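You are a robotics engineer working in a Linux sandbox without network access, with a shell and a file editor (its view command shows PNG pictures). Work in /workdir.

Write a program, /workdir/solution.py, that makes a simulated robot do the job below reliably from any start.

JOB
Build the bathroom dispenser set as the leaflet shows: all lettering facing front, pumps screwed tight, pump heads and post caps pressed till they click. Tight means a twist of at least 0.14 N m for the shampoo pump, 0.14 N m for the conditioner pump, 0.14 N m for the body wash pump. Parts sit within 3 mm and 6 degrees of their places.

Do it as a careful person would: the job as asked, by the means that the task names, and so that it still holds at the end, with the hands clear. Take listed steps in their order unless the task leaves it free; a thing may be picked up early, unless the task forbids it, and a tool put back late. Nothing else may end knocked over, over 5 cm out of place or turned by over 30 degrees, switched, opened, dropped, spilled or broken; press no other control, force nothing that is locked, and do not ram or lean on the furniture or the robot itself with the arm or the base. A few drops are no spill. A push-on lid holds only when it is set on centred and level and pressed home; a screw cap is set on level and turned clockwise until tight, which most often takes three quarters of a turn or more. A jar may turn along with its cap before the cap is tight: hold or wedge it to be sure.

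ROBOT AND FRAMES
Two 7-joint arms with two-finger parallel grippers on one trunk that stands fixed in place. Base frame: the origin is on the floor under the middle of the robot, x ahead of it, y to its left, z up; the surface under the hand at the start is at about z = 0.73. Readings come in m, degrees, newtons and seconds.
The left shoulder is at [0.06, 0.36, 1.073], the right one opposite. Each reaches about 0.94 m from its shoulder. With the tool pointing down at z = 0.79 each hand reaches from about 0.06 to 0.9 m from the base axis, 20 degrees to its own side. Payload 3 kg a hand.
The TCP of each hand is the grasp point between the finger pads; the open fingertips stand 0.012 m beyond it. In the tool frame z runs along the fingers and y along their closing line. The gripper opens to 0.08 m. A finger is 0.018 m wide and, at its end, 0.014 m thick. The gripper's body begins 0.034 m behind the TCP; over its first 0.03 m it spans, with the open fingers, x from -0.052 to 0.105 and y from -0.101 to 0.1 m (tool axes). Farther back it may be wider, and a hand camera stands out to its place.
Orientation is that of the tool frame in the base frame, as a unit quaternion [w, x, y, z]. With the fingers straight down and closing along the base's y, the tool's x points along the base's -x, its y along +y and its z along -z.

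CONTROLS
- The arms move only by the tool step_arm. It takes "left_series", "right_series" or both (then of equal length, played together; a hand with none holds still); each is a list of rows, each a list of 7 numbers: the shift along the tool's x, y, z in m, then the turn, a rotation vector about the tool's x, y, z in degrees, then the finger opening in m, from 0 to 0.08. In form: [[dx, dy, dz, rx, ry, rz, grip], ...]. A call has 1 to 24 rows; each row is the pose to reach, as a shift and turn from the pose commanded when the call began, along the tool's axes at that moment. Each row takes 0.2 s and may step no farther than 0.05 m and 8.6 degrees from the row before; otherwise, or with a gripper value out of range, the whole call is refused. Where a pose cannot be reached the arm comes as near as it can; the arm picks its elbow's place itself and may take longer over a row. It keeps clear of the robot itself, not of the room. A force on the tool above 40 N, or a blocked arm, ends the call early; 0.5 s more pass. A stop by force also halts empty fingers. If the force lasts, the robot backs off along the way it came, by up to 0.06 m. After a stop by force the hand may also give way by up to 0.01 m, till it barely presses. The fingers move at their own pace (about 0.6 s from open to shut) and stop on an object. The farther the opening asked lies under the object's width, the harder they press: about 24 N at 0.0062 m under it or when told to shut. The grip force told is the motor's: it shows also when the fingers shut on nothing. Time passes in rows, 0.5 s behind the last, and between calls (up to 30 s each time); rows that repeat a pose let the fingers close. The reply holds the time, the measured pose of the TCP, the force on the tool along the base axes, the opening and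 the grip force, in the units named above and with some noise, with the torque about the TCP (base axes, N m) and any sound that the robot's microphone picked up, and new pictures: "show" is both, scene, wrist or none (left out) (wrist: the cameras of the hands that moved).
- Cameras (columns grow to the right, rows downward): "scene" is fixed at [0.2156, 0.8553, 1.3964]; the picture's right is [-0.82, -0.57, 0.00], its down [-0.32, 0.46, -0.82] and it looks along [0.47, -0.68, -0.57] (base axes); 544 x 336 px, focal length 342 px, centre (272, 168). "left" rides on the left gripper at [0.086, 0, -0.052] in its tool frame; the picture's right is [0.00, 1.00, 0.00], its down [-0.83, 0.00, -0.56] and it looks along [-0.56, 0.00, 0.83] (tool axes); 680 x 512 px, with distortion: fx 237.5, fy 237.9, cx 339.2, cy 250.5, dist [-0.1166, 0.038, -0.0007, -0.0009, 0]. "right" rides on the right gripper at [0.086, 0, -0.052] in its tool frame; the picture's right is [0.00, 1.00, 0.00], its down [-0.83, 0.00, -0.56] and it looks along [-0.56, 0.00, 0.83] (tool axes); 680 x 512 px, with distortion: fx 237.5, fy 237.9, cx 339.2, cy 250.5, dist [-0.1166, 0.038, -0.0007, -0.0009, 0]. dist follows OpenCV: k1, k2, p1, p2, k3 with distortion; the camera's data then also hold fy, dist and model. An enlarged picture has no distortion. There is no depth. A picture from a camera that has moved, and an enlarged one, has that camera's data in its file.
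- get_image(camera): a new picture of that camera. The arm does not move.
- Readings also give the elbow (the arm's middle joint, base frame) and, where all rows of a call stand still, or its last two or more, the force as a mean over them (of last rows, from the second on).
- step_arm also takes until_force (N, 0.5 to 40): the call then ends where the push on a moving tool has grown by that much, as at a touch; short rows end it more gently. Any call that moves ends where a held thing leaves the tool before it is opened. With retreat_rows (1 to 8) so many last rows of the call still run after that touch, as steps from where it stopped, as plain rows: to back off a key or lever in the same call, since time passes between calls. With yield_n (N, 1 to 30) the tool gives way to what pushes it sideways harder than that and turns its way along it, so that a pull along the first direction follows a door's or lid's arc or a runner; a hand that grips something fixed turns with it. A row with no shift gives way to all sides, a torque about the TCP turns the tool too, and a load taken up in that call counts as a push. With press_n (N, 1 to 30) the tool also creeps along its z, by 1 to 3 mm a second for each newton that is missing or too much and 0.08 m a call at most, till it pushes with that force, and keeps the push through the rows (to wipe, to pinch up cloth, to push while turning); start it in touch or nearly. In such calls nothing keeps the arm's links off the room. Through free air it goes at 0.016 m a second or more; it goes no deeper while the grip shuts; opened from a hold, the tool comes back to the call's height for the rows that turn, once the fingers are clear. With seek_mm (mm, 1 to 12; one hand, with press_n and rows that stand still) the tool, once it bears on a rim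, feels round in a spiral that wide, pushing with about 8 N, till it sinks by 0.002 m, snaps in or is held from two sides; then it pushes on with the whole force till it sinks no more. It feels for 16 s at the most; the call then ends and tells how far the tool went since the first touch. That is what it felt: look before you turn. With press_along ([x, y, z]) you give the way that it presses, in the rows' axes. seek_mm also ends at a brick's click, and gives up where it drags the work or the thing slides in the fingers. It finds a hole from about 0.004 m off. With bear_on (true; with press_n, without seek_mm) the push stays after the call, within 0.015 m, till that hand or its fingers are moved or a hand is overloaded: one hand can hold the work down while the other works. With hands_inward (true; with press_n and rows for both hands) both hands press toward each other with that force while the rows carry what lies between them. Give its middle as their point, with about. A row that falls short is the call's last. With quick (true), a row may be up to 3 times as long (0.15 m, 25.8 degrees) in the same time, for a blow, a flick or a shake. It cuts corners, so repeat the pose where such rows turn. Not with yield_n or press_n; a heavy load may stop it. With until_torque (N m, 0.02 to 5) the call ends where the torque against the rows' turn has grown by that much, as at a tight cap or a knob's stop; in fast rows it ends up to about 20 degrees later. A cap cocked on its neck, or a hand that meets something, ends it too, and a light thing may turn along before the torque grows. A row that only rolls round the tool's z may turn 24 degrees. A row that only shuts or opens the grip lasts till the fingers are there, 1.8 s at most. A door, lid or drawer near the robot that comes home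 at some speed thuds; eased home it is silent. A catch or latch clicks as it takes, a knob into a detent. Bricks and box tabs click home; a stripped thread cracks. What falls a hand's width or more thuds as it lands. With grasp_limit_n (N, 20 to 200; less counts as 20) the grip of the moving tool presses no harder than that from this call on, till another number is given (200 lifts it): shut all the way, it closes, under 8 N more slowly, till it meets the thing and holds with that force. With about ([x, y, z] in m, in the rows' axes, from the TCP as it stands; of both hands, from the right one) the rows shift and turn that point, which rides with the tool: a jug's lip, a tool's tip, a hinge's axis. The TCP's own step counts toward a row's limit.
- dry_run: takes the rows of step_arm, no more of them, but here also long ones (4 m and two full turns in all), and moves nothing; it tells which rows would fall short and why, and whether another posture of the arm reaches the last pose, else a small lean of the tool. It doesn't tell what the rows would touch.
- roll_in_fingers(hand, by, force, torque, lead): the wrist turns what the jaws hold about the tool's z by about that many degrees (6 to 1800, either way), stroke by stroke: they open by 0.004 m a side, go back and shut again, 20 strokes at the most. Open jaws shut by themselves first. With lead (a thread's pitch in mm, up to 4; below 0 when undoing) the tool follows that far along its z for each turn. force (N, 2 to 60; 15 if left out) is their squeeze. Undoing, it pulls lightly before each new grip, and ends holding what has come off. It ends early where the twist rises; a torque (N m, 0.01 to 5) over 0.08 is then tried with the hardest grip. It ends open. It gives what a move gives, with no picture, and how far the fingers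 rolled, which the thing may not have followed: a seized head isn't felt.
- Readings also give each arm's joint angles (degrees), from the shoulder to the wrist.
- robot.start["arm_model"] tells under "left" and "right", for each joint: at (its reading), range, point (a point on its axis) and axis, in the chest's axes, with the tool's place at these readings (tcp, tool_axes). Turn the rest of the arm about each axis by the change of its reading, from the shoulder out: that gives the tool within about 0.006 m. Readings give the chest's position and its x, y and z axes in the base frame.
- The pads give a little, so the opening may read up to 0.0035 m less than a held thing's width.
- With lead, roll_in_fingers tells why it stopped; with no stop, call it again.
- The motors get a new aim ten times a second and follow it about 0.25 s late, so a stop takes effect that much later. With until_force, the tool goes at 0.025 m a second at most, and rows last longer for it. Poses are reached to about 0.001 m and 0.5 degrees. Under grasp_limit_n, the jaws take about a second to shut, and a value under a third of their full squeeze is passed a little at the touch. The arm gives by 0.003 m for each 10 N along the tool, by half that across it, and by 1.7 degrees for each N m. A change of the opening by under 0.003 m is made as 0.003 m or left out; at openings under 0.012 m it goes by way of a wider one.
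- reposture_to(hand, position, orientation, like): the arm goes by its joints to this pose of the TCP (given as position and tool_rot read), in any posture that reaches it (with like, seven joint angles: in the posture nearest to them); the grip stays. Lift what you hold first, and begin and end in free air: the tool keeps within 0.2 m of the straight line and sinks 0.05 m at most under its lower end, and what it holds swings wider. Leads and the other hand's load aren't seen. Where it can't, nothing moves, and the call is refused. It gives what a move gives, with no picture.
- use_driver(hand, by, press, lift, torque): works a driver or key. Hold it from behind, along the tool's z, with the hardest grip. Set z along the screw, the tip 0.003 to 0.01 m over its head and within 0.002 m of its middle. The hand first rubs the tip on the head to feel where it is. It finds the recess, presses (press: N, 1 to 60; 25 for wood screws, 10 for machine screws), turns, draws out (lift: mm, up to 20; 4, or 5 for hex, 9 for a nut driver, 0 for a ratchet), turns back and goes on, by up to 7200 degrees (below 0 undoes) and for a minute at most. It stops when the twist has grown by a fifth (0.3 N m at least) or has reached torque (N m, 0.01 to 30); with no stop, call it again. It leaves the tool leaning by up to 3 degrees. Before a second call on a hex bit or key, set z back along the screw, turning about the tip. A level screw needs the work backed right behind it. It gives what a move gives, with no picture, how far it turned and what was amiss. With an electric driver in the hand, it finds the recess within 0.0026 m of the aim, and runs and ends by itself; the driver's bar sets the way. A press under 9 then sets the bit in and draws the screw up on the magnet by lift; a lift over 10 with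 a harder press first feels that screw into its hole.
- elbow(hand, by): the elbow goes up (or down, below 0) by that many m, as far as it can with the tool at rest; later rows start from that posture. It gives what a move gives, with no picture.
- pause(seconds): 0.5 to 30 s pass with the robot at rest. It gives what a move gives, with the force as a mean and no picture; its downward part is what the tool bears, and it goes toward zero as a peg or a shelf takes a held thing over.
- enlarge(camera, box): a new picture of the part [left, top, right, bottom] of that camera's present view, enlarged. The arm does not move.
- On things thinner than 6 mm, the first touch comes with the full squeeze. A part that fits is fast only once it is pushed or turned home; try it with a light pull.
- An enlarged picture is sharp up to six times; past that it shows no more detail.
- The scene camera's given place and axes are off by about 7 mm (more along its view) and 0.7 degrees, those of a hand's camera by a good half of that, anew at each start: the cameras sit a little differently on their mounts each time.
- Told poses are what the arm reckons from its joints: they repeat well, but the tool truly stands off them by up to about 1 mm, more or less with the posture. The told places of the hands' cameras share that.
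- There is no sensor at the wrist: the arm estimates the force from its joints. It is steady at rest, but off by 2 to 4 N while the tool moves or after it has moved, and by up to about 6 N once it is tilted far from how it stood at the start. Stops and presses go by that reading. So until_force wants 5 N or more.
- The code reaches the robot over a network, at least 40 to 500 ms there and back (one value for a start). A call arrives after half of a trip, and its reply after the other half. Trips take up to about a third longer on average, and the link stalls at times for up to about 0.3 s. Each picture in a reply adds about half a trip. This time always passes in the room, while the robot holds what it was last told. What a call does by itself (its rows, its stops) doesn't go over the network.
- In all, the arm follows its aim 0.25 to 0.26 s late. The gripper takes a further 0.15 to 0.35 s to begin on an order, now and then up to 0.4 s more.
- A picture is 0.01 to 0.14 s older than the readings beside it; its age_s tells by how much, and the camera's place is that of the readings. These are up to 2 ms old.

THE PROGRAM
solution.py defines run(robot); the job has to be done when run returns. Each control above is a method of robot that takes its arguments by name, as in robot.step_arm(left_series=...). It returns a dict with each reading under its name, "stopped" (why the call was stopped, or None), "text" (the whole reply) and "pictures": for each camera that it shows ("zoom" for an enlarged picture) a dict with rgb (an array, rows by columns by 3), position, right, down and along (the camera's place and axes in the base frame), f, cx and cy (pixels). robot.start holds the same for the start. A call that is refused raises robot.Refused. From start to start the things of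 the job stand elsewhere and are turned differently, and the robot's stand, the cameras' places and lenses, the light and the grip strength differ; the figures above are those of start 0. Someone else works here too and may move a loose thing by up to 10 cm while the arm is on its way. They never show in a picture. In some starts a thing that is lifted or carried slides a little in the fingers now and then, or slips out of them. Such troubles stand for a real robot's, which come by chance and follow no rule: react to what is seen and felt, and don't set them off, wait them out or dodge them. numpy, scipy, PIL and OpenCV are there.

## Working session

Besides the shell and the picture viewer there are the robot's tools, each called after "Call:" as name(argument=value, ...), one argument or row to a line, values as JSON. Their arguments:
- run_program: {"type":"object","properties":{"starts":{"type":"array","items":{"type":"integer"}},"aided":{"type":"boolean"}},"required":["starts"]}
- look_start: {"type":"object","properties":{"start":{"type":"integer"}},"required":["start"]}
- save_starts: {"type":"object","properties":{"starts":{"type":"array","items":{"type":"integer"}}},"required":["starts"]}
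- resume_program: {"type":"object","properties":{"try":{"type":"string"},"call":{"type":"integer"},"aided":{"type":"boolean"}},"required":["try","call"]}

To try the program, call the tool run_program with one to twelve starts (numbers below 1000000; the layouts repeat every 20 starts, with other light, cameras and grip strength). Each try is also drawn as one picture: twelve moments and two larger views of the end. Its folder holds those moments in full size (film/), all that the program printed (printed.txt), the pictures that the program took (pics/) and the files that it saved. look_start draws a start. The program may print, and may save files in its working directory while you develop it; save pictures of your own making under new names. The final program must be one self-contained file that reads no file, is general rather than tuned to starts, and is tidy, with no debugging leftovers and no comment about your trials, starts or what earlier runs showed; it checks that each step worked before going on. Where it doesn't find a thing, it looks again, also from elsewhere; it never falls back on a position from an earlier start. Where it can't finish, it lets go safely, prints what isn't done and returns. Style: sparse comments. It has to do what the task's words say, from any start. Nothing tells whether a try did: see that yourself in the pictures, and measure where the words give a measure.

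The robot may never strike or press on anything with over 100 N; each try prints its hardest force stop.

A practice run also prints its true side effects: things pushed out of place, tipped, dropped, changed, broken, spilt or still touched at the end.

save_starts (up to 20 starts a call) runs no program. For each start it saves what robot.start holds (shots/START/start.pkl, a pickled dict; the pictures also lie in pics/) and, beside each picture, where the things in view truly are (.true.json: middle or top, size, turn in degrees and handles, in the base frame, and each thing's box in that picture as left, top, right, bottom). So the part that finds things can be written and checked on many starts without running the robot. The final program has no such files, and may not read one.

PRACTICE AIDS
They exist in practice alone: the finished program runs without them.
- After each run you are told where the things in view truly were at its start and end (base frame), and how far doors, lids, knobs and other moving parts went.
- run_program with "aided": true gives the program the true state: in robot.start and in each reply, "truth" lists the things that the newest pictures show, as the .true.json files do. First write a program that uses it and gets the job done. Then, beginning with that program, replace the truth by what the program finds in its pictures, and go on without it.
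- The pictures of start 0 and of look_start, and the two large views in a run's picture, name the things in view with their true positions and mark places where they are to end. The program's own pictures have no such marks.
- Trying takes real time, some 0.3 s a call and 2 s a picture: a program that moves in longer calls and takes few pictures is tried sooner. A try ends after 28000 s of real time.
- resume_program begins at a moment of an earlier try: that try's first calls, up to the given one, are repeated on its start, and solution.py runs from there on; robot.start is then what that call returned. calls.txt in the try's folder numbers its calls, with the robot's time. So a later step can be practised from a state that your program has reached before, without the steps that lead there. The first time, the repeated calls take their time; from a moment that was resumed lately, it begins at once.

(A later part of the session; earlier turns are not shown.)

```bash
cd /workdir/dev && cat p7_job.py hook.py x10.py dv.py ed.py
```

```text
# ---------------------------------------------------------------- the job

def fit_in_hand(part, T, view, others):
    """The pose of a held part that was at T and may have slid or tipped, and the share of its outline that shows."""
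    jaws, turn = mm(*view.tool[:3, 3] / MM, closing_yaw(view.tool)), 0.02 * bool(part.outline)
    slid = [jaws @ mm(z=z, pitch=pitch) @ inv(jaws) @ T for z in np.arange(-15, 6) for pitch in range(-12, 13, 3)]
    guesses = [(T, 2e-3)] + [(G, 0.02) for _, G in search(part.shape, slid, [view], 0, 1.5, others, 4)]
    fits = [fit(part.shape, G, [view], (1e-4, 7e-4, 2e-3, tip / 3, tip, turn), CLOSE, others, inv(G) @ jaws)
            for G, tip in guesses]
    note('holdfits', None, None, *[f'{s:.2f}/{apart(G, T)[1]:.1f}' for G, s in fits])
    return max(fits, key=lambda pair: pair[1] - 0.035 * apart(pair[0], T)[1])


class Job(Planner):

    # ---- taking and leaving

    def pick(self, part, goal):
        """Takes the part up with a grasp that suits goal. Returns the arm."""
        way = self.choose(part, part.pose, goal)
        if way.arm is None:
            raise Trouble(f'the {part.name} is out of reach')
        arm, part.pose = way.arm, way.start
        note('pick', part, part.pose, arm.side, way.cost, show(way.grasp.pose), round(arm.roll(part.pose @ way.grasp.pose)))
        arm.opening = way.grasp.width + OPEN_TO_TAKE
        self.travel(arm, arm.hover(part.pose @ way.grasp.pose))
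        self.locate(arm, part)
        tool = part.pose @ way.grasp.pose
        if arm.feel(tool @ frame(-0.025 * EZ), tool):
            raise Trouble(f'the fingers met something on the way to the {part.name}')
        arm.grip(0)
        note('gripped', None, None, arm.width * 1000, arm.squeeze)
        if not -0.004 < arm.width - way.grasp.width < 0.002:
            raise Trouble(f'the {part.name} was not gripped')
        arm.load, arm.held, arm.source = part, inv(arm.pose) @ part.pose, (part.pose, part.rack)
        part.rack = None
        arm.go(raised(arm.aim, part.draw * MM))
        return arm

    def let_go(self, arm):
        part, arm.load = arm.load, None
        part.pose = arm.pose @ arm.held
        arm.grip(arm.width + OPEN_TO_LEAVE + MM)

    def check_hold(self, arm):
        """Looks how the part lies in the fingers: as it did, or slid and tipped."""
        part, T = arm.load, arm.pose @ arm.held
        view, others = arm.look(apply(T, part.shape.corners(0.008))), self.solids()[1:]
        note('HOLD', part, T, view, others, arm.pose)
        found, share = fit_in_hand(part, T, view, others)
        note('sight', part, found, share, 'hold', show(inv(T) @ found))
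        if share < 0.4:
            raise Trouble(f'the {part.name} does not lie in the fingers as it should')
        arm.held = inv(arm.pose) @ found

    def leaving_pose(self, arm, goal):
        """Of the poses that are the same as goal to the held part, the best one to leave it in."""
        part = arm.load
        grasp = Grasp(0, inv(arm.held), arm.width)
        cost, T = self.easiest(arm, part, goal, grasp, part.depth + 12, OPEN_TO_LEAVE, self.solids())
        if not np.isfinite(cost):
            raise Trouble(f'the {part.name} cannot be left there as it is held')
        return T

    def set_down(self, arm, goal):
        """Leaves the held part at goal, on the table or in its rack."""
        part, over = arm.load, raised(goal, (arm.load.draw + 5) * MM)
        self.travel(arm, over @ inv(arm.held), low=part is self.stand)
        self.check_hold(arm)
        if arm.feel(raised(goal, 0.004) @ inv(arm.held)):
            arm.go(over @ inv(arm.held))
            raise Trouble(f'something is in the way of the {part.name}')
        arm.go(goal @ inv(arm.held))
        self.let_go(arm)
        arm.go(arm.hover(arm.aim))
        part.pose = goal
        self.locate(arm, part)

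    def put_back(self, arm):
        pose, arm.load.rack = arm.source
        self.set_down(arm, pose)

    def shift(self, part, goal):
        """Sets the part down elsewhere on the table."""
        arm = self.pick(part, goal)
        self.set_down(arm, self.leaving_pose(arm, goal))

    def set_up_stand(self):
        aside, spot = self.bottles_in_the_way()
        for bottle in aside:
            self.find_front(bottle)
            self.shift(bottle, self.stopover(bottle, spot @ bottle.goal, (spot, self.stand.pose)))
        if spot is not self.stand.pose:
            self.shift(self.stand, spot)

    # ---- putting a part in

    def check_stand(self, arm, part):
        """Looks where the stand is, and the part that takes this one."""
        view = arm.look(apply(self.stand.pose, STAND.corners(0.002)))
        for span in (0, 8):
            T, share = self.sight(arm, self.stand, (2e-3, 2e-3, 1e-3, 0, 0, 0.01), span, span // 2, view)
            if share > 0.6:
                break
        else:
            raise Trouble('the stand is not where it was')
        self.move_stand(T)
        if part.host:
            T, share = self.sight(arm, part.host, (1e-3, 1e-3, 0, 0, 0, 0), 0)
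            if share < 0.4:
                raise Trouble(f'the {part.host.name} is not where it was')
            part.host.pose = T

    def bears(self, arm, T, poses=()):
        """Goes by the poses to T. Returns whether something keeps the hand from getting down there."""
        if arm.play([*poses, T, T, T]):
            raise Trouble(f'the {arm.side} hand met too much force')
        note('bears', None, None, np.round((arm.pose[:3, 3] - T[:3, 3]) / MM, 1), np.round(arm.force, 1), len(poses))
        return arm.pose[2, 3] - T[2, 3] > 1.4 * MM

    def lower(self, arm, seat, height):
        """Lowers the held part by light steps, and taps round for the way in where it lands on a rim."""
        for up in np.linspace(height, 0, int(np.ceil(height / 2.6)) + 1)[1:]:
            T = raised(seat, up * MM)
            if self.bears(arm, T) and arm.pose[2, 3] - seat[2, 3] > 1.8 * MM:
                T = raised(T, arm.pose[2, 3] - T[2, 3] - 2.8 * MM)
                for radius in (0.7, 1.3, 1.9, 2.5):
                    angles = np.linspace(0, 2 * np.pi, int(8 * radius) + 2)
                    taps = [mm(radius * np.cos(a), radius * np.sin(a), z) @ T for a in angles for z in (1.5, 0)]
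                    if not self.bears(arm, T, taps):
                        break
                else:
                    return False
        return True

    def insert(self, arm, part):
        """Brings the held part over its place, looks and lowers it. Returns whether it went in."""
        goal = self.leaving_pose(arm, self.place_of(part))
        spin, over = inv(self.place_of(part)) @ goal, raised(goal, (part.depth - part.drop + 12) * MM) @ inv(arm.held)
        balls, solids = arm.balls(), self.solids()
        beside = [arm.within_reach(frame(self.stand.pose[:3, :3] @ (0, way * part.aside * MM, up)) @ over)
                  for up in (0.0, 0.04, 0.09) for way in (-1, 1)]
        free = [T for T in beside if part.aside and self.gaps(balls, T, solids).min() > 0.012]
        self.travel(arm, (free + [over])[0])
        self.check_hold(arm)
        self.check_stand(arm, part)
        place = self.place_of(part) @ spin @ inv(arm.held)
        over = raised(place, (part.depth - part.drop + 12) * MM)
        height = (part.rim or part.depth) - part.drop + 2.5
        if free:
            self.move(arm, over, low=True)
        if not arm.feel(raised(over, -0.006), raised(place, height * MM)):
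            if self.lower(arm, raised(place, part.proud * MM), height - part.proud):
                return True
        arm.go(raised(arm.aim, over[2, 3] - arm.aim[2, 3]))
        return False

    def press(self, arm):
        """Pushes down till it clicks. Returns whether it did."""
        for _ in range(9):
            if 'snap' in arm.sounds or arm.force[2] > 30:
                break
            arm.play([raised(arm.aim, -3 * MM)] * 3)
            note('pressed', None, None, f'{arm.pose[2, 3] / MM:.1f}', np.round(arm.force, 1), arm.sounds)
        arm.play([arm.pose] * 4)
        return 'snap' in arm.sounds

    def free_turn(self, arm, T, way):
        """How far the hand can turn from T: clockwise for way 1, back for -1."""
        solids = self.solids(*self.pumps)
        for angle in range(8, 320, 8):
            P = T @ mm(yaw=way * angle)
            if abs(arm.roll(T) - way * angle) > 146 or self.gaps(arm.balls(), P, solids).min() < MM:
                return angle - 8
        return 312

    def regrip(self, arm, T):
        """Lets go of the collar and takes it anew at T, with the hand turned back."""
        arm.grip(arm.width + 7 * MM)
        back = raised(T, 0.016) @ mm(yaw=-self.free_turn(arm, raised(T, 0.016), -1))
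        arm.go(raised(arm.aim, 0.016), back, raised(back, -0.016))
        arm.grip(0)

    def screw(self, arm, part):
        """Turns the pump till the twist stops the hand three times running. Returns whether it did."""
        arm.play([raised(arm.aim, -2 * MM)] * 2)
        arm.load, part.pose = None, arm.pose @ arm.held
        stops, turned = 0, 0.0
        for _ in range(16):
            room = self.free_turn(arm, arm.aim, 1)
            if room < (48 if turned else 16):
                sunk = min(turned * LEAD / 360, part.proud)
                self.regrip(arm, frame(part.pose[:3, 3] + (15 - sunk) * MM * EZ, arm.aim[:3, :3]))
                room = self.free_turn(arm, arm.aim, 1)
            start = arm.aim
            strokes = [start @ mm(z=a * LEAD / 360, yaw=a) for a in range(8, room + 1, 8)]
            stopped = arm.play(strokes + strokes[-1:], until_torque=0.3)
            angle = arm.roll(start) - arm.roll(arm.pose)
            turned += angle
            stops = 0 if not stopped else stops + 1 if angle < 45 else 1
            note('turned', None, None, turned, f'{arm.pose[2, 3] / MM:.1f}', np.round(arm.force, 1), stops)
            if stops == 3 or turned > 1500:
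                break
        arm.load = part
        return stops == 3

    def set_upright(self, arm, plate, side):
        """Pushes a plate upright with the shut fingertips; side is 1 if it leans to the rear, else -1."""
        def tips(y, z):
            point = mm(0, side * y, z + 1.5 * side, 90, -33) @ DOWN
            return self.stand.pose @ plate.goal @ point @ mm(-9 * side, 0, -10.5 + 1.5 * side)

        arm.grip(0)
        self.travel(arm, tips(11, 36))
        arm.feel(tips(11, 26.5), tips(2, 26.5), step=0.002)
        arm.go(tips(7, 27), tips(7, 36), step=0.005)
        arm.opening = 0.06
        self.travel(arm, arm.hover(self.stand.pose @ plate.goal @ plate.grasps[0].pose))

    def inspect(self, arm, part):
        """How the part sits against its place, and the share of its outline that shows."""
        place = self.stand.pose @ part.goal
        view, others = arm.look(apply(place, part.shape.corners(0.005))), self.solids(part)[1:]
        if isinstance(part, Plate):
            guesses = [place @ frame(0.004 * EZ, rot(EX * lean)) @ mm(z=-4) for lean in (0, -0.18, 0.18)]
            spread = (2e-3, 7e-4, 5e-4, 0.1, 0, 0.03)
        else:
            guesses, spread = [place], (2e-3, 2e-3, 2e-3, 0, 0, 0.05 * bool(part.outline))
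        T, share = max((fit(part.shape, G, [view], spread, CLOSE, others) for G in guesses), key=lambda pair: pair[1])
        note('sight', part, T, share, 'placed', show(inv(place) @ T))
        return inv(place) @ T, share

    def confirm(self, arm, part):
        """Looks whether the part sits in its place."""
        D, share = self.inspect(arm, part)
        for _ in range(4):
            if isinstance(part, Plate) and share > 0.5 and tilt_of(D) > 4:
                self.set_upright(arm, part, np.sign(D[1, 2]))
                D, share = self.inspect(arm, part)
        part.pose = self.stand.pose @ part.goal @ D
        part.placed = share > 0.4 and np.linalg.norm(D[:3, 3]) < 3 * MM and apart(D, frame())[1] < 6
        if not part.placed:
            raise Trouble(f'the {part.name} does not sit in its place')

    def fasten(self, arm, part):
        return self.screw(arm, part) if isinstance(part, Pump) else not part.proud or self.press(arm)

    def install(self, part):
        arm = next((arm for arm in self.arms if arm.load is part), None)
        if arm is None:
            self.find_front(part)
            if part.patch and self.choose(part, part.pose, self.place_of(part)).cost > 2:
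                self.shift(part, self.stopover(part, self.place_of(part)))
            arm = self.pick(part, self.place_of(part))
        arm.sounds = ''
        if not any(self.insert(arm, part) and self.fasten(arm, part) for _ in range(3)):
            raise Trouble(f'the {part.name} did not go in')
        self.let_go(arm)
        arm.go(arm.hover(arm.aim))
        self.confirm(arm, part)
        if part.drop:
            for plate in self.plates[::2]:
                self.confirm(arm, plate)

    # ---- the whole

    def back_off(self, arm):
        if apart(arm.aim, arm.home)[0] > 0.01:
            if not arm.load and arm.squeeze > 4:
                arm.grip(arm.width + OPEN_TO_LEAVE)
            arm.go(arm.hover(arm.aim))

    def recover(self):
        """Backs off and looks over the table anew."""
        for arm in self.arms:
            self.back_off(arm)
        if self.stand.pose is not None and all(arm.calibrated for arm in self.arms):
            self.survey()
            held = [arm.load for arm in self.arms]
            if self.stand not in held:
                self.find_stand()
            self.take_stock([t for t in self.things if t.patch and not t.placed and t not in (self.stand, *held)])

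    def look_round(self):
        for thing in self.things:
            thing.pose = None
        self.survey()
        self.take_stock([self.pump_rack, self.stand])
        for arm in self.arms[::-1]:
            self.calibrate(arm)
        self.take_stock([t for t in self.things if t.patch and t is not self.stand])

    def persist(self, step, *args):
        """Takes the step; after any trouble looks again and tries anew."""
        for tries in range(5):
            try:
                if tries:
                    self.recover()
                return step(*args)
            except Trouble as trouble:
                print(f'Trouble: {trouble}.')
                if tries == 4:
                    raise

    def build(self):
        self.persist(self.look_round)
        self.persist(self.set_up_stand)
        self.assemble()

    def assemble(self):
        for part in self.parts:
            if not part.placed:
                self.persist(self.install, part)
        for arm in self.arms:
            self.travel(arm, arm.home)

# ---- dev hooks
import pickle, time, os
_n=[0]; _calls=[0]; TAG=['']; TRUTH={}; ROBOT=[None]; T0=time.process_time()
_look=Arm.look
def _look2(self,*a,**k):
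    v=_look(self,*a,**k); _n[0]+=1
    v.name=f'v{_n[0]:03d}'
    pickle.dump(dict(pic=dict(v.pic_raw,rgb=None),tcp=v.tool[:3,3],opening=v.opening,mount=self.lens.mount,error=self.lens.error.copy(),table=self.lens.table,side=self.side,tag=TAG[0],call=_calls[0],joints=self.joints),open(v.name+'.pkl','wb'))
    return v
Arm.look=_look2
_vi=View.__init__
def _vi2(self,pic,*a,**k):
    _vi(self,pic,*a,**k); self.pic_raw={k:v for k,v in pic.items() if k!='rgb'}
View.__init__=_vi2
class Spy:
    def __init__(s,r): s.r=r; s.start=r.start; s.Refused=r.Refused; s.t=0; s.took(r.start); ROBOT[0]=s
    def took(s,r):
        s.t=r.get('time_s',s.t)
        if r.get('truth'):
            new=r['truth']; s.seen=new
            tcps=[np.array(r[k+'_position']) for k in('left','right') if k+'_position' in r]
            s.tcps=tcps or s.__dict__.get('tcps',[])
            for k,t in enumerate(new):
                key=t['name']+str(sum(q['name']==t['name'] for q in new[:k])) if t['name']!='post cap' or sum(q['name']=='post cap' for q in new)==2 else None
                old=TRUTH.get(key); TRUTH[key]=t; t['far']=min([np.linalg.norm(p-t['centre']) for p in s.tcps]+[1])>.075
                if key and old and t['far'] and old['far']:
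                    d=np.linalg.norm(np.array(t['centre'])-old['centre'])
                    if d>0.004 or abs(wrap(t['yaw']-old['yaw']))>6 or abs(t['tilt']-old['tilt'])>6: print(f"MOVED t{s.t:.0f} {t['name']} by {d*1000:.0f} {old['centre']} y{old['yaw']} -> {t['centre']} y{t['yaw']} tilt {t['tilt']}")
    def __getattr__(s,n):
        f=getattr(s.r,n)
        def g(**k):
            r=f(**k); _calls[0]+=1; s.took(r)
            extra={a:b for a,b in r.items() if a not in('text','pictures','truth','time_s','stopped') and not a.startswith(('left_','right_','chest')) and 'joints allow' not in a}
            extra={a:b for a,b in extra.items() if not a.startswith('stopped')}
            if n!='enlarge' and (r.get('stopped') or extra or n not in('step_arm','pause')): print(f'      #{_calls[0]} {n}',{a:b for a,b in k.items() if 'series' not in a and n!='reposture_to'},'stopped:',str(r.get('stopped')).split('; the commanded')[0].replace('the force on the tool changed by as much as was asked','touch'),extra)
            return r
        return g
def show(T): return f"({T[0,3]*1000:.1f} {T[1,3]*1000:.1f} {T[2,3]*1000:.1f} y{yaw_of(T):.1f} t{tilt_of(T):.1f})"
def true_of(thing,T):
    name={'stand':'dispenser stand'}.get(thing.name,'post cap' if 'cap' in thing.name else thing.name)
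    c=[t for t in ROBOT[0].__dict__.get('seen',[]) if t['name']==name]
    if not c: return ''
    m=apply(T,thing.shape.bounds[0]*(1,1,1)); t=min(c,key=lambda t:np.linalg.norm(np.array(t['centre'])-m))
    if name.endswith('head'): m=apply(T,np.array([0,-.0119,.0102]))
    d=(m-t['centre'])*1000
    return f" | err {d[0]:.1f} {d[1]:.1f} {d[2]:.1f} y{wrap(yaw_of(T)-t['yaw'],thing.outline or 1e-6):.1f} truetilt {t['tilt']}"
def note(what,thing=None,T=None,*more):
    if what=='HOLD':
        names={id(v):k for k,v in globals().items() if isinstance(v,Shape)}
        return pickle.dump(dict(name=thing.name,T=T,others=[(names[id(s)],O) for s,O in more[1] if id(s) in names],truth=ROBOT[0].__dict__.get('seen')),open(f'hold_{_n[0]}.pkl','wb'))
    print(f'  #{_calls[0]} v{_n[0]} t{ROBOT[0].t:.0f} c{time.process_time()-T0:.0f}',what,thing.name if thing else '',show(T) if T is not None else '',*[f'{m:.3f}' if isinstance(m,(float,np.floating)) else m for m in more],true_of(thing,T) if T is not None and what in('sight','found') or what.startswith('cal') else '',flush=True)
def save_state(J,tag):
    S=dict(things={t.name:(t.pose,t.placed,t.fronts,t.rack and t.rack.name) for t in J.things},top={k:getattr(J,k) for k in('table','table_size','leaflet','level')},
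      arms=[({k:v for k,v in a.__dict__.items() if k not in('robot','reply','lens','fingers','load','source')},a.lens.__dict__,a.load and a.load.name) for a in J.arms],call=_calls[0])
    pickle.dump(S,open(f'state_{_calls[0]}.pkl','wb')); print(f'== state {_calls[0]} {tag}')
def load_state(robot,path):
    S=pickle.load(open(path,'rb')); arms=[]
    for d,l,load in S['arms']:
        a=Arm.__new__(Arm); a.__dict__.update(d); a.robot=robot; a.lens=Lens(l['mount']); a.lens.__dict__.update(l); a.fingers=True; a.calibrated=True; a.source=None; a.sounds=''; a.load=load; arms.append(a)
    it=iter(arms); init=Arm.__init__; new=Arm.__new__
    G=globals(); real=G['Arm']; G['Arm']=lambda r,s:next(it)
    J=Job(robot); G['Arm']=real
    for t in J.things:
        t.pose,t.placed,t.fronts,*r=S['things'][t.name]; t.rack=next((q for q in J.things if r and q.name==r[0]),None)
    for a in arms: a.load=next((t for t in J.things if t.name==a.load),None)
    J.__dict__.update(S['top']); J.furnish(); _calls[0]=S['call']
    return J
_install=Job.install
def _install2(self,part):
    save_state(self,'before '+part.name); return _install(self,part)
Job.install=_install2
import builtins
_log=open('log.txt','w')
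def print(*a,**k):
    builtins.print(*a,file=_log,flush=True)
    if str(a[0]).startswith(('Trouble','GAVE','NOT','MOVED','Not','Done')): builtins.print(f'#{_calls[0]}',*[str(x)[:150] for x in a])
def run(robot):
    robot=Spy(robot)
    J=robot.job=load_state(robot,RESUME) if RESUME else Job(robot)
    try: J.assemble() if RESUME else J.build()
    except Trouble as t: print('GAVE UP',t); save_state(J,'gave up')
    print('NOT PLACED',[p.name for p in J.parts if not p.placed])
import pickle,glob,os,sys,json,time
for f in sorted(glob.glob('/workdir/dev/p[0-9]*_*.py')): exec(compile(open(f).read(),f,'exec'))
from PIL import Image
def rundir(n): return n if isinstance(n,str) else glob.glob(f'/workdir/runs/{n:03d}_*')[0]
def views(run,tag=None,shared=True,nums=None):
    run=rundir(run); out=[]; lenses={}
    pngs=sorted(glob.glob(run+'/pics/*_zoom.png'),key=lambda f:int(os.path.basename(f).split('_')[0]))
    fs=sorted(glob.glob(run+'/v[0-9]*.pkl'),key=lambda f:int(os.path.basename(f)[1:-4]))
    pngs=pngs[len(pngs)-len(fs):]
    for k,(f,png) in enumerate(zip(fs,pngs)):
        if nums and k+1 not in nums: continue
        d=pickle.load(open(f,'rb'))
        if tag and not any(d['tag'].startswith(t) for t in ([tag] if isinstance(tag,str) else tag)): continue
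        L=lenses.setdefault(d['side'],Lens(d['mount'])) if shared else Lens(d['mount'])
        L.error=d['error']
        v=View(dict(d['pic'],rgb=np.array(Image.open(png).convert('RGB'))),L,d['tcp'],d['opening']); v.d=d; v.tag=d['tag']; v.side=d['side']; v.num=k+1
        out.append(v)
    return out
def truth(start):
    T={}
    for c in ['scene','left','right']:
        for t in json.load(open(f'/workdir/shots/{start%20}/pics/000_{c}.true.json'))['things']:
            T[(t['name'],tuple(t['centre']))]=t
    return list(T.values())
def draw(view,items=(),scale=1,others=()):
    im=cv2.resize(view.rgb,None,fx=scale,fy=scale,interpolation=cv2.INTER_CUBIC if scale>1 else cv2.INTER_AREA)
    im=(255*(im/255.)**0.8).astype(np.uint8)
    for shape,T in items:
        Q,uv,n,w=view.edges(shape,T,others)
        for p in uv: cv2.circle(im,tuple(np.round(((p+.5)*scale-.5)*16).astype(int)),11,(255,0,0),-1,cv2.LINE_AA,4)
    return im
def sheet(name,ims,cols=2,rot=True,labels=None):
    h=max(i.shape[0] for i in ims);w=max(i.shape[1] for i in ims)
    M=np.zeros((-(-len(ims)//cols)*h,cols*w,3),np.uint8)
    for k,i in enumerate(ims):
        M[k//cols*h:k//cols*h+i.shape[0],k%cols*w:k%cols*w+i.shape[1]]=i[::-1,::-1] if rot else i
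        if labels: cv2.putText(M,str(labels[k]),(k%cols*w+3,k//cols*h+14),0,.45,(255,255,0),1,cv2.LINE_AA)
    Image.fromarray(M).save(f'/workdir/pics/{name}.png')
def show(T): return f"({T[0,3]*1000:.2f} {T[1,3]*1000:.2f} {T[2,3]*1000:.2f} yaw {yaw_of(T):.2f} tilt {tilt_of(T):.2f})"
def dims(make,par,sets,names=None,iters=6,reach=0.8,verbose=True,free=(1,1,0,0,0,1)):
    from scipy.spatial import cKDTree
    par=dict(par); names=names or list(par)
    for it in range(iters):
        sh=make(**par); rows=[];Js=[];Ws=[]
        shs={k:make(**{**par,k:par[k]+1e-3}) for k in names}
        for S in sets:
            S[0],q=fit(sh,S[0],S[1],free,(reach,reach)); T=S[0]
            for v in S[1]:
                Q,uv,n,w=v.edges(sh,T)
                if not len(Q): continue
                px=max(1.5,reach*MM*v.scale(T[:3,3])); off,tr=find_edges(v,uv,n,px); J=[]
                for k in names:
                    Q2,uv2,_,_=v.edges(shs[k],T)
                    d,i=cKDTree(Q2).query(Q); uv2=np.where(d[:,None]<1e-5,uv2[i],uv)
                    J.append(((uv2-uv)*n).sum(1)/1e-3)
                Js.append(np.array(J).T);rows.append(off);Ws.append(np.c_[w*tr,np.full(len(w),px*.4)])
        J=np.vstack(Js);e=np.concatenate(rows);W0=np.vstack(Ws);d=np.zeros(len(names))
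        for _ in range(8):
            W=W0[:,0]/(1+((e-J@d)/W0[:,1])**2)**2
            d=np.linalg.solve(J.T@(J*W[:,None])+0.3*np.eye(len(d)),J.T@(W*e))
        for k,x in zip(names,d): par[k]+=x
    if verbose: print({k:round(float(v),2) for k,v in par.items()},'rms',np.sqrt((W*(e-J@d)**2).sum()/W.sum()).round(3))
    return par
def tpose(start,name,k=0):
    t=[t for t in truth(start) if t['name']==name][k]; c=np.array(t['centre'])*1000; z=t['foot_top_z'][0]*1000
    T=mm(c[0],c[1],z,t['yaw'])
    if name.endswith('head'): T=T@mm(0,12,0)
    if name.endswith('pump'): T=T@mm(0,0,84)
    return T
def calib(V,side,T0,use=('stand','survey','far'),fingers=True,verbose=True):
    vs=[v for v in V if v.side==side]; lens=vs[0].lens; lens.error=np.zeros(6)
    S=[]
    fv=[v for v in vs if v.tag=='fingers'][0]
    if fingers:
        if fv.opening is not None: fv.gap=fv.opening; fv.opening=None
        S.append(Sight(finger_edges(fv.gap),fv.tool,[fv],np.zeros(6)))
    st=Sight(STAND,T0,[v for v in vs if v.tag in use],(1,1,.003,0,0,1))
    refine(S+[st],(7,6,5,4,3,2.5,2,1.5,1.2,.8,.6,.6),lens)
    if verbose: print(side,np.round(lens.error*1000,2),show(st.pose),[round(s.share,2) for s in S+[st]])
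    return st.pose
def defaults(f):
    import inspect
    return {k:v.default for k,v in inspect.signature(f).parameters.items()}
NAMES=('shampoo','conditioner','body wash')
def tworld(s):
    W={'stand':(STAND,tpose(s,'dispenser stand')),'bar':(BAR,tpose(s,'lock bar'))}
    for i,n in enumerate(NAMES):
        W[f'bottle{i}']=(BOTTLE,tpose(s,n+' bottle')); W[f'pump{i}']=(PUMP,tpose(s,n+' pump')); W[f'head{i}']=(HEAD,tpose(s,n+' pump head')); W[f'plate{i}']=(PLATE,tpose(s,n+' name plate'))
    for k in (0,1): W[f'cap{k}']=(CAP,tpose(s,'post cap',k))
    W['prack']=(PUMP_RACK,W['pump1'][1]@mm(z=-100)); W['nrack']=(PLATE_RACK,W['plate0'][1]@mm(z=-4))
    return W
def survey_runs():
    CAL=pickle.load(open('/workdir/dev/CAL.pkl','rb'))
    for run in sorted(glob.glob('/workdir/runs/01[01]_*')):
        s=int(run.split('start')[1]); V=views(run)
        for v in V: v.lens.error=CAL[s,v.side]['error']
        yield s,V
_calls=[0]
def note(*a): pass
_src=open('/workdir/dev/hook.py').read(); exec(_src[_src.index('def load_state'):_src.index('_install=Job')])
class _R: Refused=Exception
def state(run,call): return load_state(_R(),glob.glob(f'/workdir/runs/{run}*/state_{call}.pkl')[0])
def surveys():
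    """(label, start, views) for every survey on record; only those before anything was moved."""
    for s,V in survey_runs():
        vs=[v for v in V if v.tag in('survey','far')]
        for side in('left','right'):
            q=[v for v in vs if v.side==side]; q[0].lens.table=table_tint(q,.73)
        yield f'old{s}',s,vs
    for run in sorted(glob.glob('/workdir/runs/*')):
        n=int(os.path.basename(run)[:3]); s=int(run.split('start')[1])
        if n<24 or not os.path.exists(run+'/v016.pkl') or pickle.load(open(run+'/v001.pkl','rb'))['call']>10: continue
        every=run.endswith('024_start2')
        V=views(run,nums=None if every else range(1,18))
        for v in V: v.lens.table=v.d['table'] if v.num>9 else v.lens.table
        if not every: 
            d={side:[v for v in V if v.side==side][-1].d for side in('left','right')}
        yield f'{n}_{s}',s,V[:4]+V[5:9]
        if every:
            for k in range(16,56,8): yield f'{n}_{s}_{k}',s,V[k:k+8]
def sub(f,a,b,n=1):
    s=open(f).read(); assert s.count(a)>=1,(f,a); open(f,'w').write(s.replace(a,b,n))
def between(f,a,b,new):
    s=open(f).read(); i=s.index(a); j=s.index(b,i) if b else len(s); open(f,'w').write(s[:i]+new+s[j:])
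```

```bash
cd /workdir/dev && cat x13.py && cat t28.py && ls /workdir/runs | tail -22 && grep -h "gripped\|pick " /workdir/runs/027_start1/log.txt | head -12
```

```text
def run(robot):
    import builtins; robot=Spy(robot)
    P=builtins.print
    arm=Arm(robot,'left')
    arm.opening=0.062
    for x,y,yaw in ((411,246,-86),(378,293,-73),(398,410,-85),(440,294,-97),(460,457,-97),(515,513,-98),(405,204,-99),(429,366,-99),(380,450,-105)):
        tool=mm(x,y,734.4+0,yaw)@Plate.grasps[0].pose
        h=arm.hover(tool); high=arm.within_reach(frame((h[0,3],h[1,3],1.0),h[:3,:3]))
        out=[]
        try:
            arm.go(high)
            qx,qy,qz,w=Rotation.from_matrix(high[:3,:3]).as_quat()
            r=arm.note(robot.reposture_to(hand='left',position=high[:3,3].tolist(),orientation=[float(v) for v in (w,qx,qy,qz)],like=[-90,50,100,158,-100,50,90]))
            out.append(arm.joints.round())
            arm.go(arm.within_reach(raised(h,.08))); out.append(arm.joints.round())
            arm.feel(h,step=.012,force=10); out.append(arm.joints.round())
            arm.feel(tool); out.append(arm.joints.round()); out.append(round(apart(arm.pose,tool)[0]*1000,1))
            arm.go(raised(tool,.025)); arm.go(arm.within_reach(raised(tool,.17)),mm(480,100,950,-10,-26)@DOWN);  out.append(arm.joints.round())
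        except Trouble as t: out.append(str(t))
        P((x,y,yaw),*out,sep='\n   ')
        try: arm.go(raised(arm.aim,1.05-arm.aim[2,3]),arm.home)
        except Trouble as t: P(t)
        arm.unwind()
from dv import *
import dv
class Fake:
    def __init__(s,st): s.start=pickle.load(open(f'/workdir/shots/{st}/start.pkl','rb'))
def note(w,th,T,*a): print('   ',w,show(T),*[round(float(x),3) for x in a])
dv.note=note
LEAF=pickle.load(open('LEAF.pkl','rb'))
def truejob(s,cls=Planner):
    J=cls(Fake(s)); W=tworld(s)
    J.stand.pose=W['stand'][1]; J.bar.pose=W['bar'][1]; J.pump_rack.pose=W['prack'][1]; J.plate_rack.pose=W['nrack'][1]
    J.bar_rest.pose=J.bar.pose@mm(z=-12)
    for n,L in (('bottle',J.bottles),('cap',J.caps),('pump',J.pumps),('head',J.heads),('plate',J.plates)):
        for i,t in enumerate(L): t.pose=W[f'{n}{i}'][1]
    J.leaflet,J.table,J.table_size=LEAF[s]; length,width=J.table_size
    J.fixtures=[(Shape(1000).box(0, 0, -40, 0, length, 3 * width),J.table),(Shape(1000).box(length / 2 + 50, 0, 0, 900, 100, 3 * width),J.table),(LEAFLET,J.leaflet@LEAFLET_LEAN)]
    return J
if __name__=='__main__':
  for s in map(int,sys.argv[1:]) if sys.argv[1:] else LEAF:
    J=truejob(s); t0=time.time()
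    print(s,show(J.stand.pose))
    aside,T=J.bottles_in_the_way(); c=0
    for b in aside:
        b.pose=J.stopover(b,T@b.goal,(T,J.stand.pose)); print('  aside',b.name,show(b.pose))
    w=J.choose(J.stand,J.stand.pose,T)
    lift=None
    if w.arm:
        arm=w.arm; arm.load,arm.held,arm.width=J.stand,inv(w.grasp.pose),.0576
        a,b=raised(w.start@w.grasp.pose,.015),raised(w.goal@w.grasp.pose,.015)
        v=J.route(arm,a,b,arm.balls(),J.solids()); arm.load=None; lift=v and round((v[1][2,3]-a[2,3])*1000+15)
    print('  ->',round(c,1),show(T),w.arm and w.arm.side,'lift',lift,round(time.time()-t0,1))
    J.stand.pose=T; out=[]
    for p in J.parts:
        g=J.place_of(p); w=J.choose(p,p.pose,g)
        if w.cost>2:
            S=J.stopover(p,g); out.append(f'[{w.cost:.1f} via {show(S)} {J.choose(p,p.pose,S).cost:.1f}]'); p.pose=S; w=J.choose(p,p.pose,g)
        out.append(f'{w.arm.side[0]}{w.cost:.2f}'); p.pose=T@p.goal; p.placed=True
    print('  ',*out,round(time.time()-t0,1))
024_start3
025_start0
025_start1
025_start2
025_start3
026_start0
027_start1
027_start10
027_start11
027_start12
027_start13
027_start16
027_start4
027_start5
027_start6
027_start7
027_start8
027_start9
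028_start9
029_start9
030_start0
031_start0
  #36 v16 t82 c30 pick stand (509.4 -95.6 730.4 y5.9 t0.0) right 0.525 (0.0 16.3 32.0 y180.0 t165.0) -69 
  #41 v17 t114 c30 gripped   57.700 38.000 
  #49 v19 t130 c35 pick shampoo bottle (658.4 51.7 730.4 y-37.7 t0.0) left 0.080 (0.0 0.0 92.5 y180.0 t180.0) 35 
  #57 v20 t152 c36 gripped   47.600 38.100 
  #79 v24 t191 c41 pick conditioner bottle (537.1 398.9 730.2 y46.2 t0.0) left 0.163 (0.0 0.0 92.5 y180.0 t180.0) 87 
  #85 v25 t206 c41 gripped   47.600 37.600 
  #106 v28 t242 c45 pick body wash bottle (780.6 187.2 730.4 y94.7 t0.0) left 0.418 (0.0 0.0 92.5 y-0.0 t180.0) -27 
  #111 v29 t256 c46 gripped   47.600 38.300 
  #132 v32 t293 c49 pick lock bar (536.4 171.7 742.4 y-67.3 t0.0) left 0.003 (0.0 0.0 11.0 y180.0 t180.0) -1 
  #138 v33 t312 c49 gripped   39.500 38.000 
  #159 v36 t347 c53 pick left post cap (542.8 -365.8 730.4 y39.6 t0.0) right 0.968 (0.0 0.0 17.0 y180.0 t160.0) 1 
  #166 v37 t371 c54 gripped   16.400 37.900 
```

```bash
cd /workdir && cat runs/031_*/log.txt | cut -c1-200 | head -70; sed -n 18,60p runs/027_start10/log.txt | cut -c1-190
```

```text
      #2 reposture_to {} stopped: None {}
  #4 v0 t13 c0 felt   0.5 left [1.2 1.5 0. ] 
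  #5 v0 t17 c0 felt   0.5 left [2.3 0.5 1.5] 
      #9 reposture_to {} stopped: None {}
      #11 reposture_to {} stopped: None {}
  #13 v0 t44 c0 felt   0.4 left [1.6 0.5 2.5] 
  #14 v0 t48 c0 felt   0.3 left [2.1 0.8 1. ] 
      #16 step_arm {} stopped: None {'left hand out of reach, approached as far as the arm can': "row 3 (row 3: the arm would meet the robot's body; short by 0.038 m and 0.0 degrees)"}
      #17 step_arm {} stopped: None {'left hand out of reach, approached as far as the arm can': "row 1 (row 1: the arm would meet the robot's body; short by 0.009 m and 0.0 degrees)"}
      #18 reposture_to {} stopped: None {}
      #20 reposture_to {} stopped: None {}
  #22 v0 t77 c0 felt   0.4 left [1.7 1.9 2.1] 
  #23 v0 t82 c0 felt   0.7 left [3.  2.5 1.1] 
      #27 reposture_to {} stopped: None {}
      #29 reposture_to {} stopped: None {}
  #31 v0 t111 c0 felt   0.3 left [0.  1.3 1.8] 
  #32 v0 t114 c0 felt   0.4 left [0.8 0.7 1.6] 
      #36 reposture_to {} stopped: None {}
      #38 reposture_to {} stopped: None {}
  #40 v0 t145 c0 felt   0.9 left [1.2 1.1 1. ] 
  #41 v0 t149 c0 felt   0.7 left [ 0.7 -0.6  1.1] 
      #45 reposture_to {} stopped: None {}
      #47 reposture_to {} stopped: None {}
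  #49 v0 t178 c0 felt   0.4 left [2.1 1.8 0. ] 
  #50 v0 t182 c0 felt   0.2 left [0.2 0.8 0.5] 
      #55 reposture_to {} stopped: None {}
      #57 reposture_to {} stopped: None {}
  #59 v0 t212 c0 felt   0.3 left [2.3 1.  0.1] 
  #60 v0 t215 c0 felt   0.8 left [2.5 1.4 1.4] 
      #64 reposture_to {} stopped: None {}
      #66 reposture_to {} stopped: None {}
  #68 v0 t243 c0 felt   0.8 left [1.7 2.1 1.9] 
  #69 v0 t246 c0 felt   0.7 left [2.  0.7 1. ] 
      #73 reposture_to {} stopped: None {}
      #75 reposture_to {} stopped: None {}
  #77 v0 t276 c0 felt   0.6 left [0.2 1.2 1.6] 
  #78 v0 t280 c0 felt   0.6 left [2.  1.8 0.2] 
      #80 step_arm {} stopped: None {'left hand out of reach, approached as far as the arm can': 'row 15 (row 15: joint 6, 7 at its end (1 is at the shoulder); short by 0.02 m and 1.0 degrees)'}
      #82 step_arm {} stopped: None {'left hand out of reach, approached as far as the arm can': 'row 1 (row 1: joint 6, 7 at its end (1 is at the shoulder); short by 0.01 m and 1.0 degrees)'}
      #83 reposture_to {} stopped: None {}
  #36 v16 t80 c28 face conditioner bottle (808.4 246.4 730.7 y-110.7 t0.0) 0.004 446.505 
  #36 v16 t80 c28 face body wash bottle (852.9 354.4 730.7 y-53.5 t0.0) 0.084 493.280 
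  #36 v16 t80 c33 spot stand (540.0 -20.0 730.7 y-90.0 t0.0) 0.355 0.059 0.525 0.000 
  #36 v16 t80 c34 pick stand (694.2 -48.9 730.7 y49.2 t0.0) left 0.525 (0.0 16.3 32.0 y180.0 t165.0) 123 
  #41 v16 t119 c34 felt   0.4 left [ 0.2 -0.6  0.7] 
  #42 v17 t119 c35 sight stand (693.7 -48.4 730.1 y49.2 t0.0) 0.933  | err -0.3 0.6 -0.4 y0.2 truetilt 0
  #43 v17 t123 c35 felt   0.3 left [0.8 0.4 0.6] 
  #44 v17 t124 c35 gripped   57.900 24.300 
  #48 v18 t134 c39 holdfits   0.85/0.1 0.91/0.3 0.91/0.3 0.91/0.3 0.79/1.2 
  #48 v18 t134 c39 sight stand (541.1 -20.5 751.1 y-89.6 t0.2) 0.912 hold (0.2 0.6 -0.3 y0.1 t0.2)  | err -0.0 -0.4 -0.4 y0.4 truetilt 0
  #49 v18 t140 c39 felt   0.9 left [  0.4   0.4 -17.6] 
  #53 v19 t146 c40 sight stand (541.0 -20.0 730.2 y-90.0 t0.0) 0.916  | err 0.0 -0.0 -0.3 y-0.0 truetilt 0
== state 53 before shampoo bottle
  #53 v19 t146 c43 pick shampoo bottle (727.7 136.1 730.7 y115.9 t0.0) left 0.080 (0.0 0.0 92.5 y-0.0 t180.0) -1 
  #55 v19 t155 c43 felt   0.7 left [0.2 1.1 0.2] 
  #56 v20 t155 c44 sight shampoo bottle (727.8 135.7 730.2 y118.3 t0.0) 0.829  | err -0.2 0.7 1.0 y0.3 truetilt 0
  #57 v20 t160 c44 felt   0.5 left [ 0.3 -0.2 -1. ] 
  #58 v20 t161 c44 gripped   47.700 24.300 
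  #62 v20 t176 c44 felt   0.5 left [-1.   1.4 -0.4] 
  #63 v21 t176 c46 holdfits   0.83/0.0 0.83/0.6 0.81/0.6 0.81/0.5 0.68/0.8 
  #63 v21 t176 c46 sight shampoo bottle (680.1 120.2 746.1 y-150.1 t0.1) 0.827 hold (-0.0 -0.2 -0.1 y-0.0 t0.0)  | err 0.0 0.3 1.0 y0.9 truetilt 0
  #64 v21 t180 c46 felt   0.3 left [-1.8  1.1  0. ] 
  #68 v22 t184 c46 sight shampoo bottle (679.7 119.7 730.4 y-151.6 t0.0) 0.664  | err -0.3 0.7 1.2 y-0.6 truetilt 0
  #68 v22 t184 c47 pick shampoo bottle (679.7 119.7 730.4 y-151.6 t0.0) left 0.080 (0.0 0.0 92.5 y180.0 t180.0) -85 
  #71 v22 t196 c47 felt   0.3 left [-0.9 -0.3 -1.3] 
  #72 v23 t196 c47 sight shampoo bottle (679.9 118.9 729.9 y-150.5 t0.0) 0.846  | err -0.1 -0.1 0.7 y0.5 truetilt 0
  #73 v23 t200 c47 felt   0.3 left [-0.1  0.8  0.5] 
  #74 v23 t202 c47 gripped   47.700 23.900 
  #77 v23 t213 c47 felt   0.6 left [-0.5  0.  -1.5] 
  #78 v24 t213 c49 holdfits   0.80/0.4 0.79/0.3 0.79/0.3 0.61/2.2 0.37/5.8 
  #78 v24 t213 c49 sight shampoo bottle (497.9 41.8 778.0 y-90.6 t0.0) 0.795 hold (-0.0 0.7 0.3 y-0.4 t0.0)  | err -0.2 -0.2 0.9 y-0.6 truetilt 0
  #79 v25 t213 c49 sight stand (540.9 -20.3 730.3 y-90.0 t0.0) 0.735  | err -0.1 -0.3 -0.2 y-0.0 truetilt 0
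  #81 v25 t222 c50 felt   0.5 left [-1.1 -1.7  0.5] 
  #82 v25 t224 c50 felt   0.3 left [-0.9 -1.6 -0.4] 
  #83 v25 t225 c50 bears   [-0.1  0.2  0.2] [-0.4 -0.8 -0.2] 0 
  #84 v25 t226 c50 bears   [-0.   0.5  0.3] [-0.8 -0.5  0. ] 0 
  #85 v25 t227 c50 bears   [ 0.2  0.3 -0.1] [-0.4  0.1  0.2] 0 
  #86 v25 t228 c50 bears   [-0.   0.3  0.3] [-0.4 -0.3  0.6] 0 
  #87 v25 t230 c50 bears   [-0.   0.4 -0.1] [-1.1  0.1  0.4] 0 
  #88 v25 t231 c50 bears   [-0.   0.4  0.4] [-1.4  0.6  0.5] 0 
  #89 v25 t232 c50 bears   [-0.1  0.4  0.2] [-0.9  0.9  0.7] 0 
  #90 v25 t233 c50 bears   [0.2 0.4 0.1] [-0.9 -0.3  0.2] 0 
  #91 v25 t234 c50 bears   [-0.3  0.3 -0.5] [-1.4  0.3  0.2] 0 
```

```bash
cd /workdir && for s in 1 4 5 6 7 8 9 10 11 12 13 16; do echo "== $s"; grep -h " hold (" runs/027_start$s/log.txt | sed -E 's/.*t([0-9]+) c[0-9]+ sight ([a-z ]+) \(.*hold \(([^)]*)\).*/\1 \2 \3/' | awk '{z=$(NF-2); if (z>1.5||z<-1.5) print "   ",$0}'; grep -h "Trouble\|MOVED" runs/027_start$s/log.txt | cut -c1-150 | head -5; done; sed -n 88,112p runs/027_start10/log.txt | cut -c1-220; cat runs/027_start10/calls.txt | sed -n 100,112p | cut -c1-200
```

```text
== 1
    163 shampoo bottle 0.5 0.5 -4.0 y-0.1 t0.4
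    221 conditioner bottle -0.1 0.8 -2.6 y-0.1 t0.2
== 4
== 5
MOVED t427 post cap by 98 [0.491, -0.252, 0.739] y-71.0 -> [0.4, -0.288, 0.739] y-68.0 tilt 0
Trouble: the left post cap is not where it was.
Trouble: the right arm fell short by 166 mm and 1 degrees.
Trouble: the right arm fell short by 55 mm and 0 degrees.
Trouble: the right arm fell short by 55 mm and 0 degrees.
== 6
    201 stand -5.2 -0.1 -3.9 y-0.1 t8.7
Trouble: something is in the way of the stand.
Trouble: the right arm fell short by 9 mm and 1 degrees.
Trouble: the stand slipped out of the fingers.
Trouble: the stand was not found.
Trouble: the stand was not found.
== 7
== 8
== 9
    217 conditioner bottle 0.4 -0.1 -2.6 y0.3 t0.2
Trouble: the right arm was stopped: stopped in row 6 (left hand): the force on the tool passed its limit at 40 N (the readings are from after the stop
Trouble: the right arm was stopped: stopped in row 3 (left hand): the force on the tool passed its limit at 40 N (the readings are from after the stop
Trouble: the right arm fell short by 21 mm and 2 degrees.
Trouble: the left arm fell short by 18 mm and 5 degrees.
Trouble: the conditioner name plate was not gripped.
== 10
Trouble: the conditioner bottle slipped out of the fingers.
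MOVED t274 conditioner bottle by 14 [0.646, -0.006, 0.767] y-147.0 -> [0.649, -0.002, 0.754] y-139.0 tilt 90
Trouble: the conditioner bottle is not where it was.
Trouble: the conditioner bottle is not where it was.
Trouble: the conditioner bottle is not where it was.
== 11
== 12
    308 conditioner bottle 0.5 0.9 -5.2 y0.3 t0.4
    439 body wash bottle 0.1 -0.2 -5.4 y-0.1 t0.1
    746 shampoo pump -1.7 0.0 -2.7 y-0.0 t6.7
Trouble: the conditioner bottle slipped out of the fingers.
Trouble: no clear way for the right arm.
MOVED t743 dispenser stand by 15 [0.585, 0.122, 0.794] y-127.0 -> [0.595, 0.133, 0.794] y-126.0 tilt 0
MOVED t743 conditioner bottle by 15 [0.598, 0.113, 0.803] y-127.0 -> [0.608, 0.124, 0.803] y-126.0 tilt 0
MOVED t743 body wash bottle by 15 [0.561, 0.063, 0.803] y-127.0 -> [0.571, 0.074, 0.803] y-126.0 tilt 0
== 13
Trouble: the right arm fell short by 198 mm and 4 degrees.
Trouble: the right arm fell short by 52 mm and 0 degrees.
Trouble: the right arm fell short by 55 mm and 0 degrees.
Trouble: the right arm fell short by 55 mm and 0 degrees.
Trouble: the right arm fell short by 55 mm and 0 degrees.
== 16
Trouble: the shampoo pump head was not found.
Trouble: the shampoo pump head was not found.
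Trouble: the shampoo pump head was not found.
Trouble: the shampoo pump head was not found.
Trouble: the shampoo pump head was not found.
  #154 v45 t390 c87 felt   0.6 left [-0.3  1.3 -1.3] 
  #155 v46 t390 c87 sight conditioner bottle (808.7 241.1 730.0 y77.5 t0.0) 0.102  | err 159.7 243.1 37.8 y36.5 truetilt 90
Trouble: the conditioner bottle is not where it was.
  #175 v54 t424 c90 found stand (541.5 -19.6 730.3 y-90.0 t0.0) 0.828  | err 0.5 0.4 -0.2 y-0.0 truetilt 0
  #175 v54 t424 c101 found left post cap (570.6 -280.0 730.7 y22.8 t0.0)  | err 0.6 0.0 1.2 y0.0 truetilt 0
  #175 v54 t424 c101 found right post cap (627.6 -241.0 730.7 y25.5 t0.0)  | err 0.6 0.0 1.2 y0.0 truetilt 0
== state 175 before conditioner bottle
  #175 v54 t424 c102 pick conditioner bottle (808.5 245.7 730.0 y70.7 t0.0) left 0.148 (0.0 0.0 92.5 y180.0 t180.0) 124 
  #178 v54 t445 c102 felt   0.8 left [-1.1  0.1  0.5] 
  #179 v55 t445 c102 sight conditioner bottle (805.5 246.7 730.0 y72.0 t0.0) 0.099  | err 156.5 248.7 37.8 y31.0 truetilt 90
Trouble: the conditioner bottle is not where it was.
  #199 v63 t480 c105 found stand (541.5 -19.6 730.3 y-90.1 t0.0) 0.844  | err 0.5 0.4 -0.2 y-0.1 truetilt 0
  #199 v63 t480 c116 found left post cap (627.2 -241.1 730.7 y12.7 t0.0)  | err 0.2 -0.1 1.2 y0.0 truetilt 0
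  #199 v63 t480 c116 found right post cap (570.3 -280.1 730.7 y10.7 t0.0)  | err 0.3 -0.1 1.2 y0.0 truetilt 0
== state 199 before conditioner bottle
  #199 v63 t480 c117 pick conditioner bottle (808.5 245.7 730.0 y70.7 t0.0) left 0.148 (0.0 0.0 92.5 y180.0 t180.0) 124 
  #202 v63 t500 c117 felt   0.2 left [-0.1 -0.3 -0.1] 
  #203 v64 t500 c117 sight conditioner bottle (810.5 253.7 730.0 y61.3 t0.0) 0.098  | err 161.5 255.7 37.8 y20.3 truetilt 90
Trouble: the conditioner bottle is not where it was.
GAVE UP the conditioner bottle is not where it was
== state 203 gave up
NOT PLACED ['conditioner bottle', 'body wash bottle', 'lock bar', 'left post cap', 'right post cap', 'shampoo pump', 'conditioner pump', 'body wash pump', 'shampoo pump head', 'conditioner pump head', 'body wash pump hea
100 257.5 s step_arm
101 259.4 s step_arm
102 259.4 s enlarge
103 263.6 s step_arm
104 265.5 s step_arm
105 266.9 s step_arm
106 272.3 s step_arm
107 274.0 s step_arm
108 275.6 s step_arm
109 280.1 s step_arm
110 282.1 s step_arm
111 282.2 s enlarge
112 285.2 s step_arm
```

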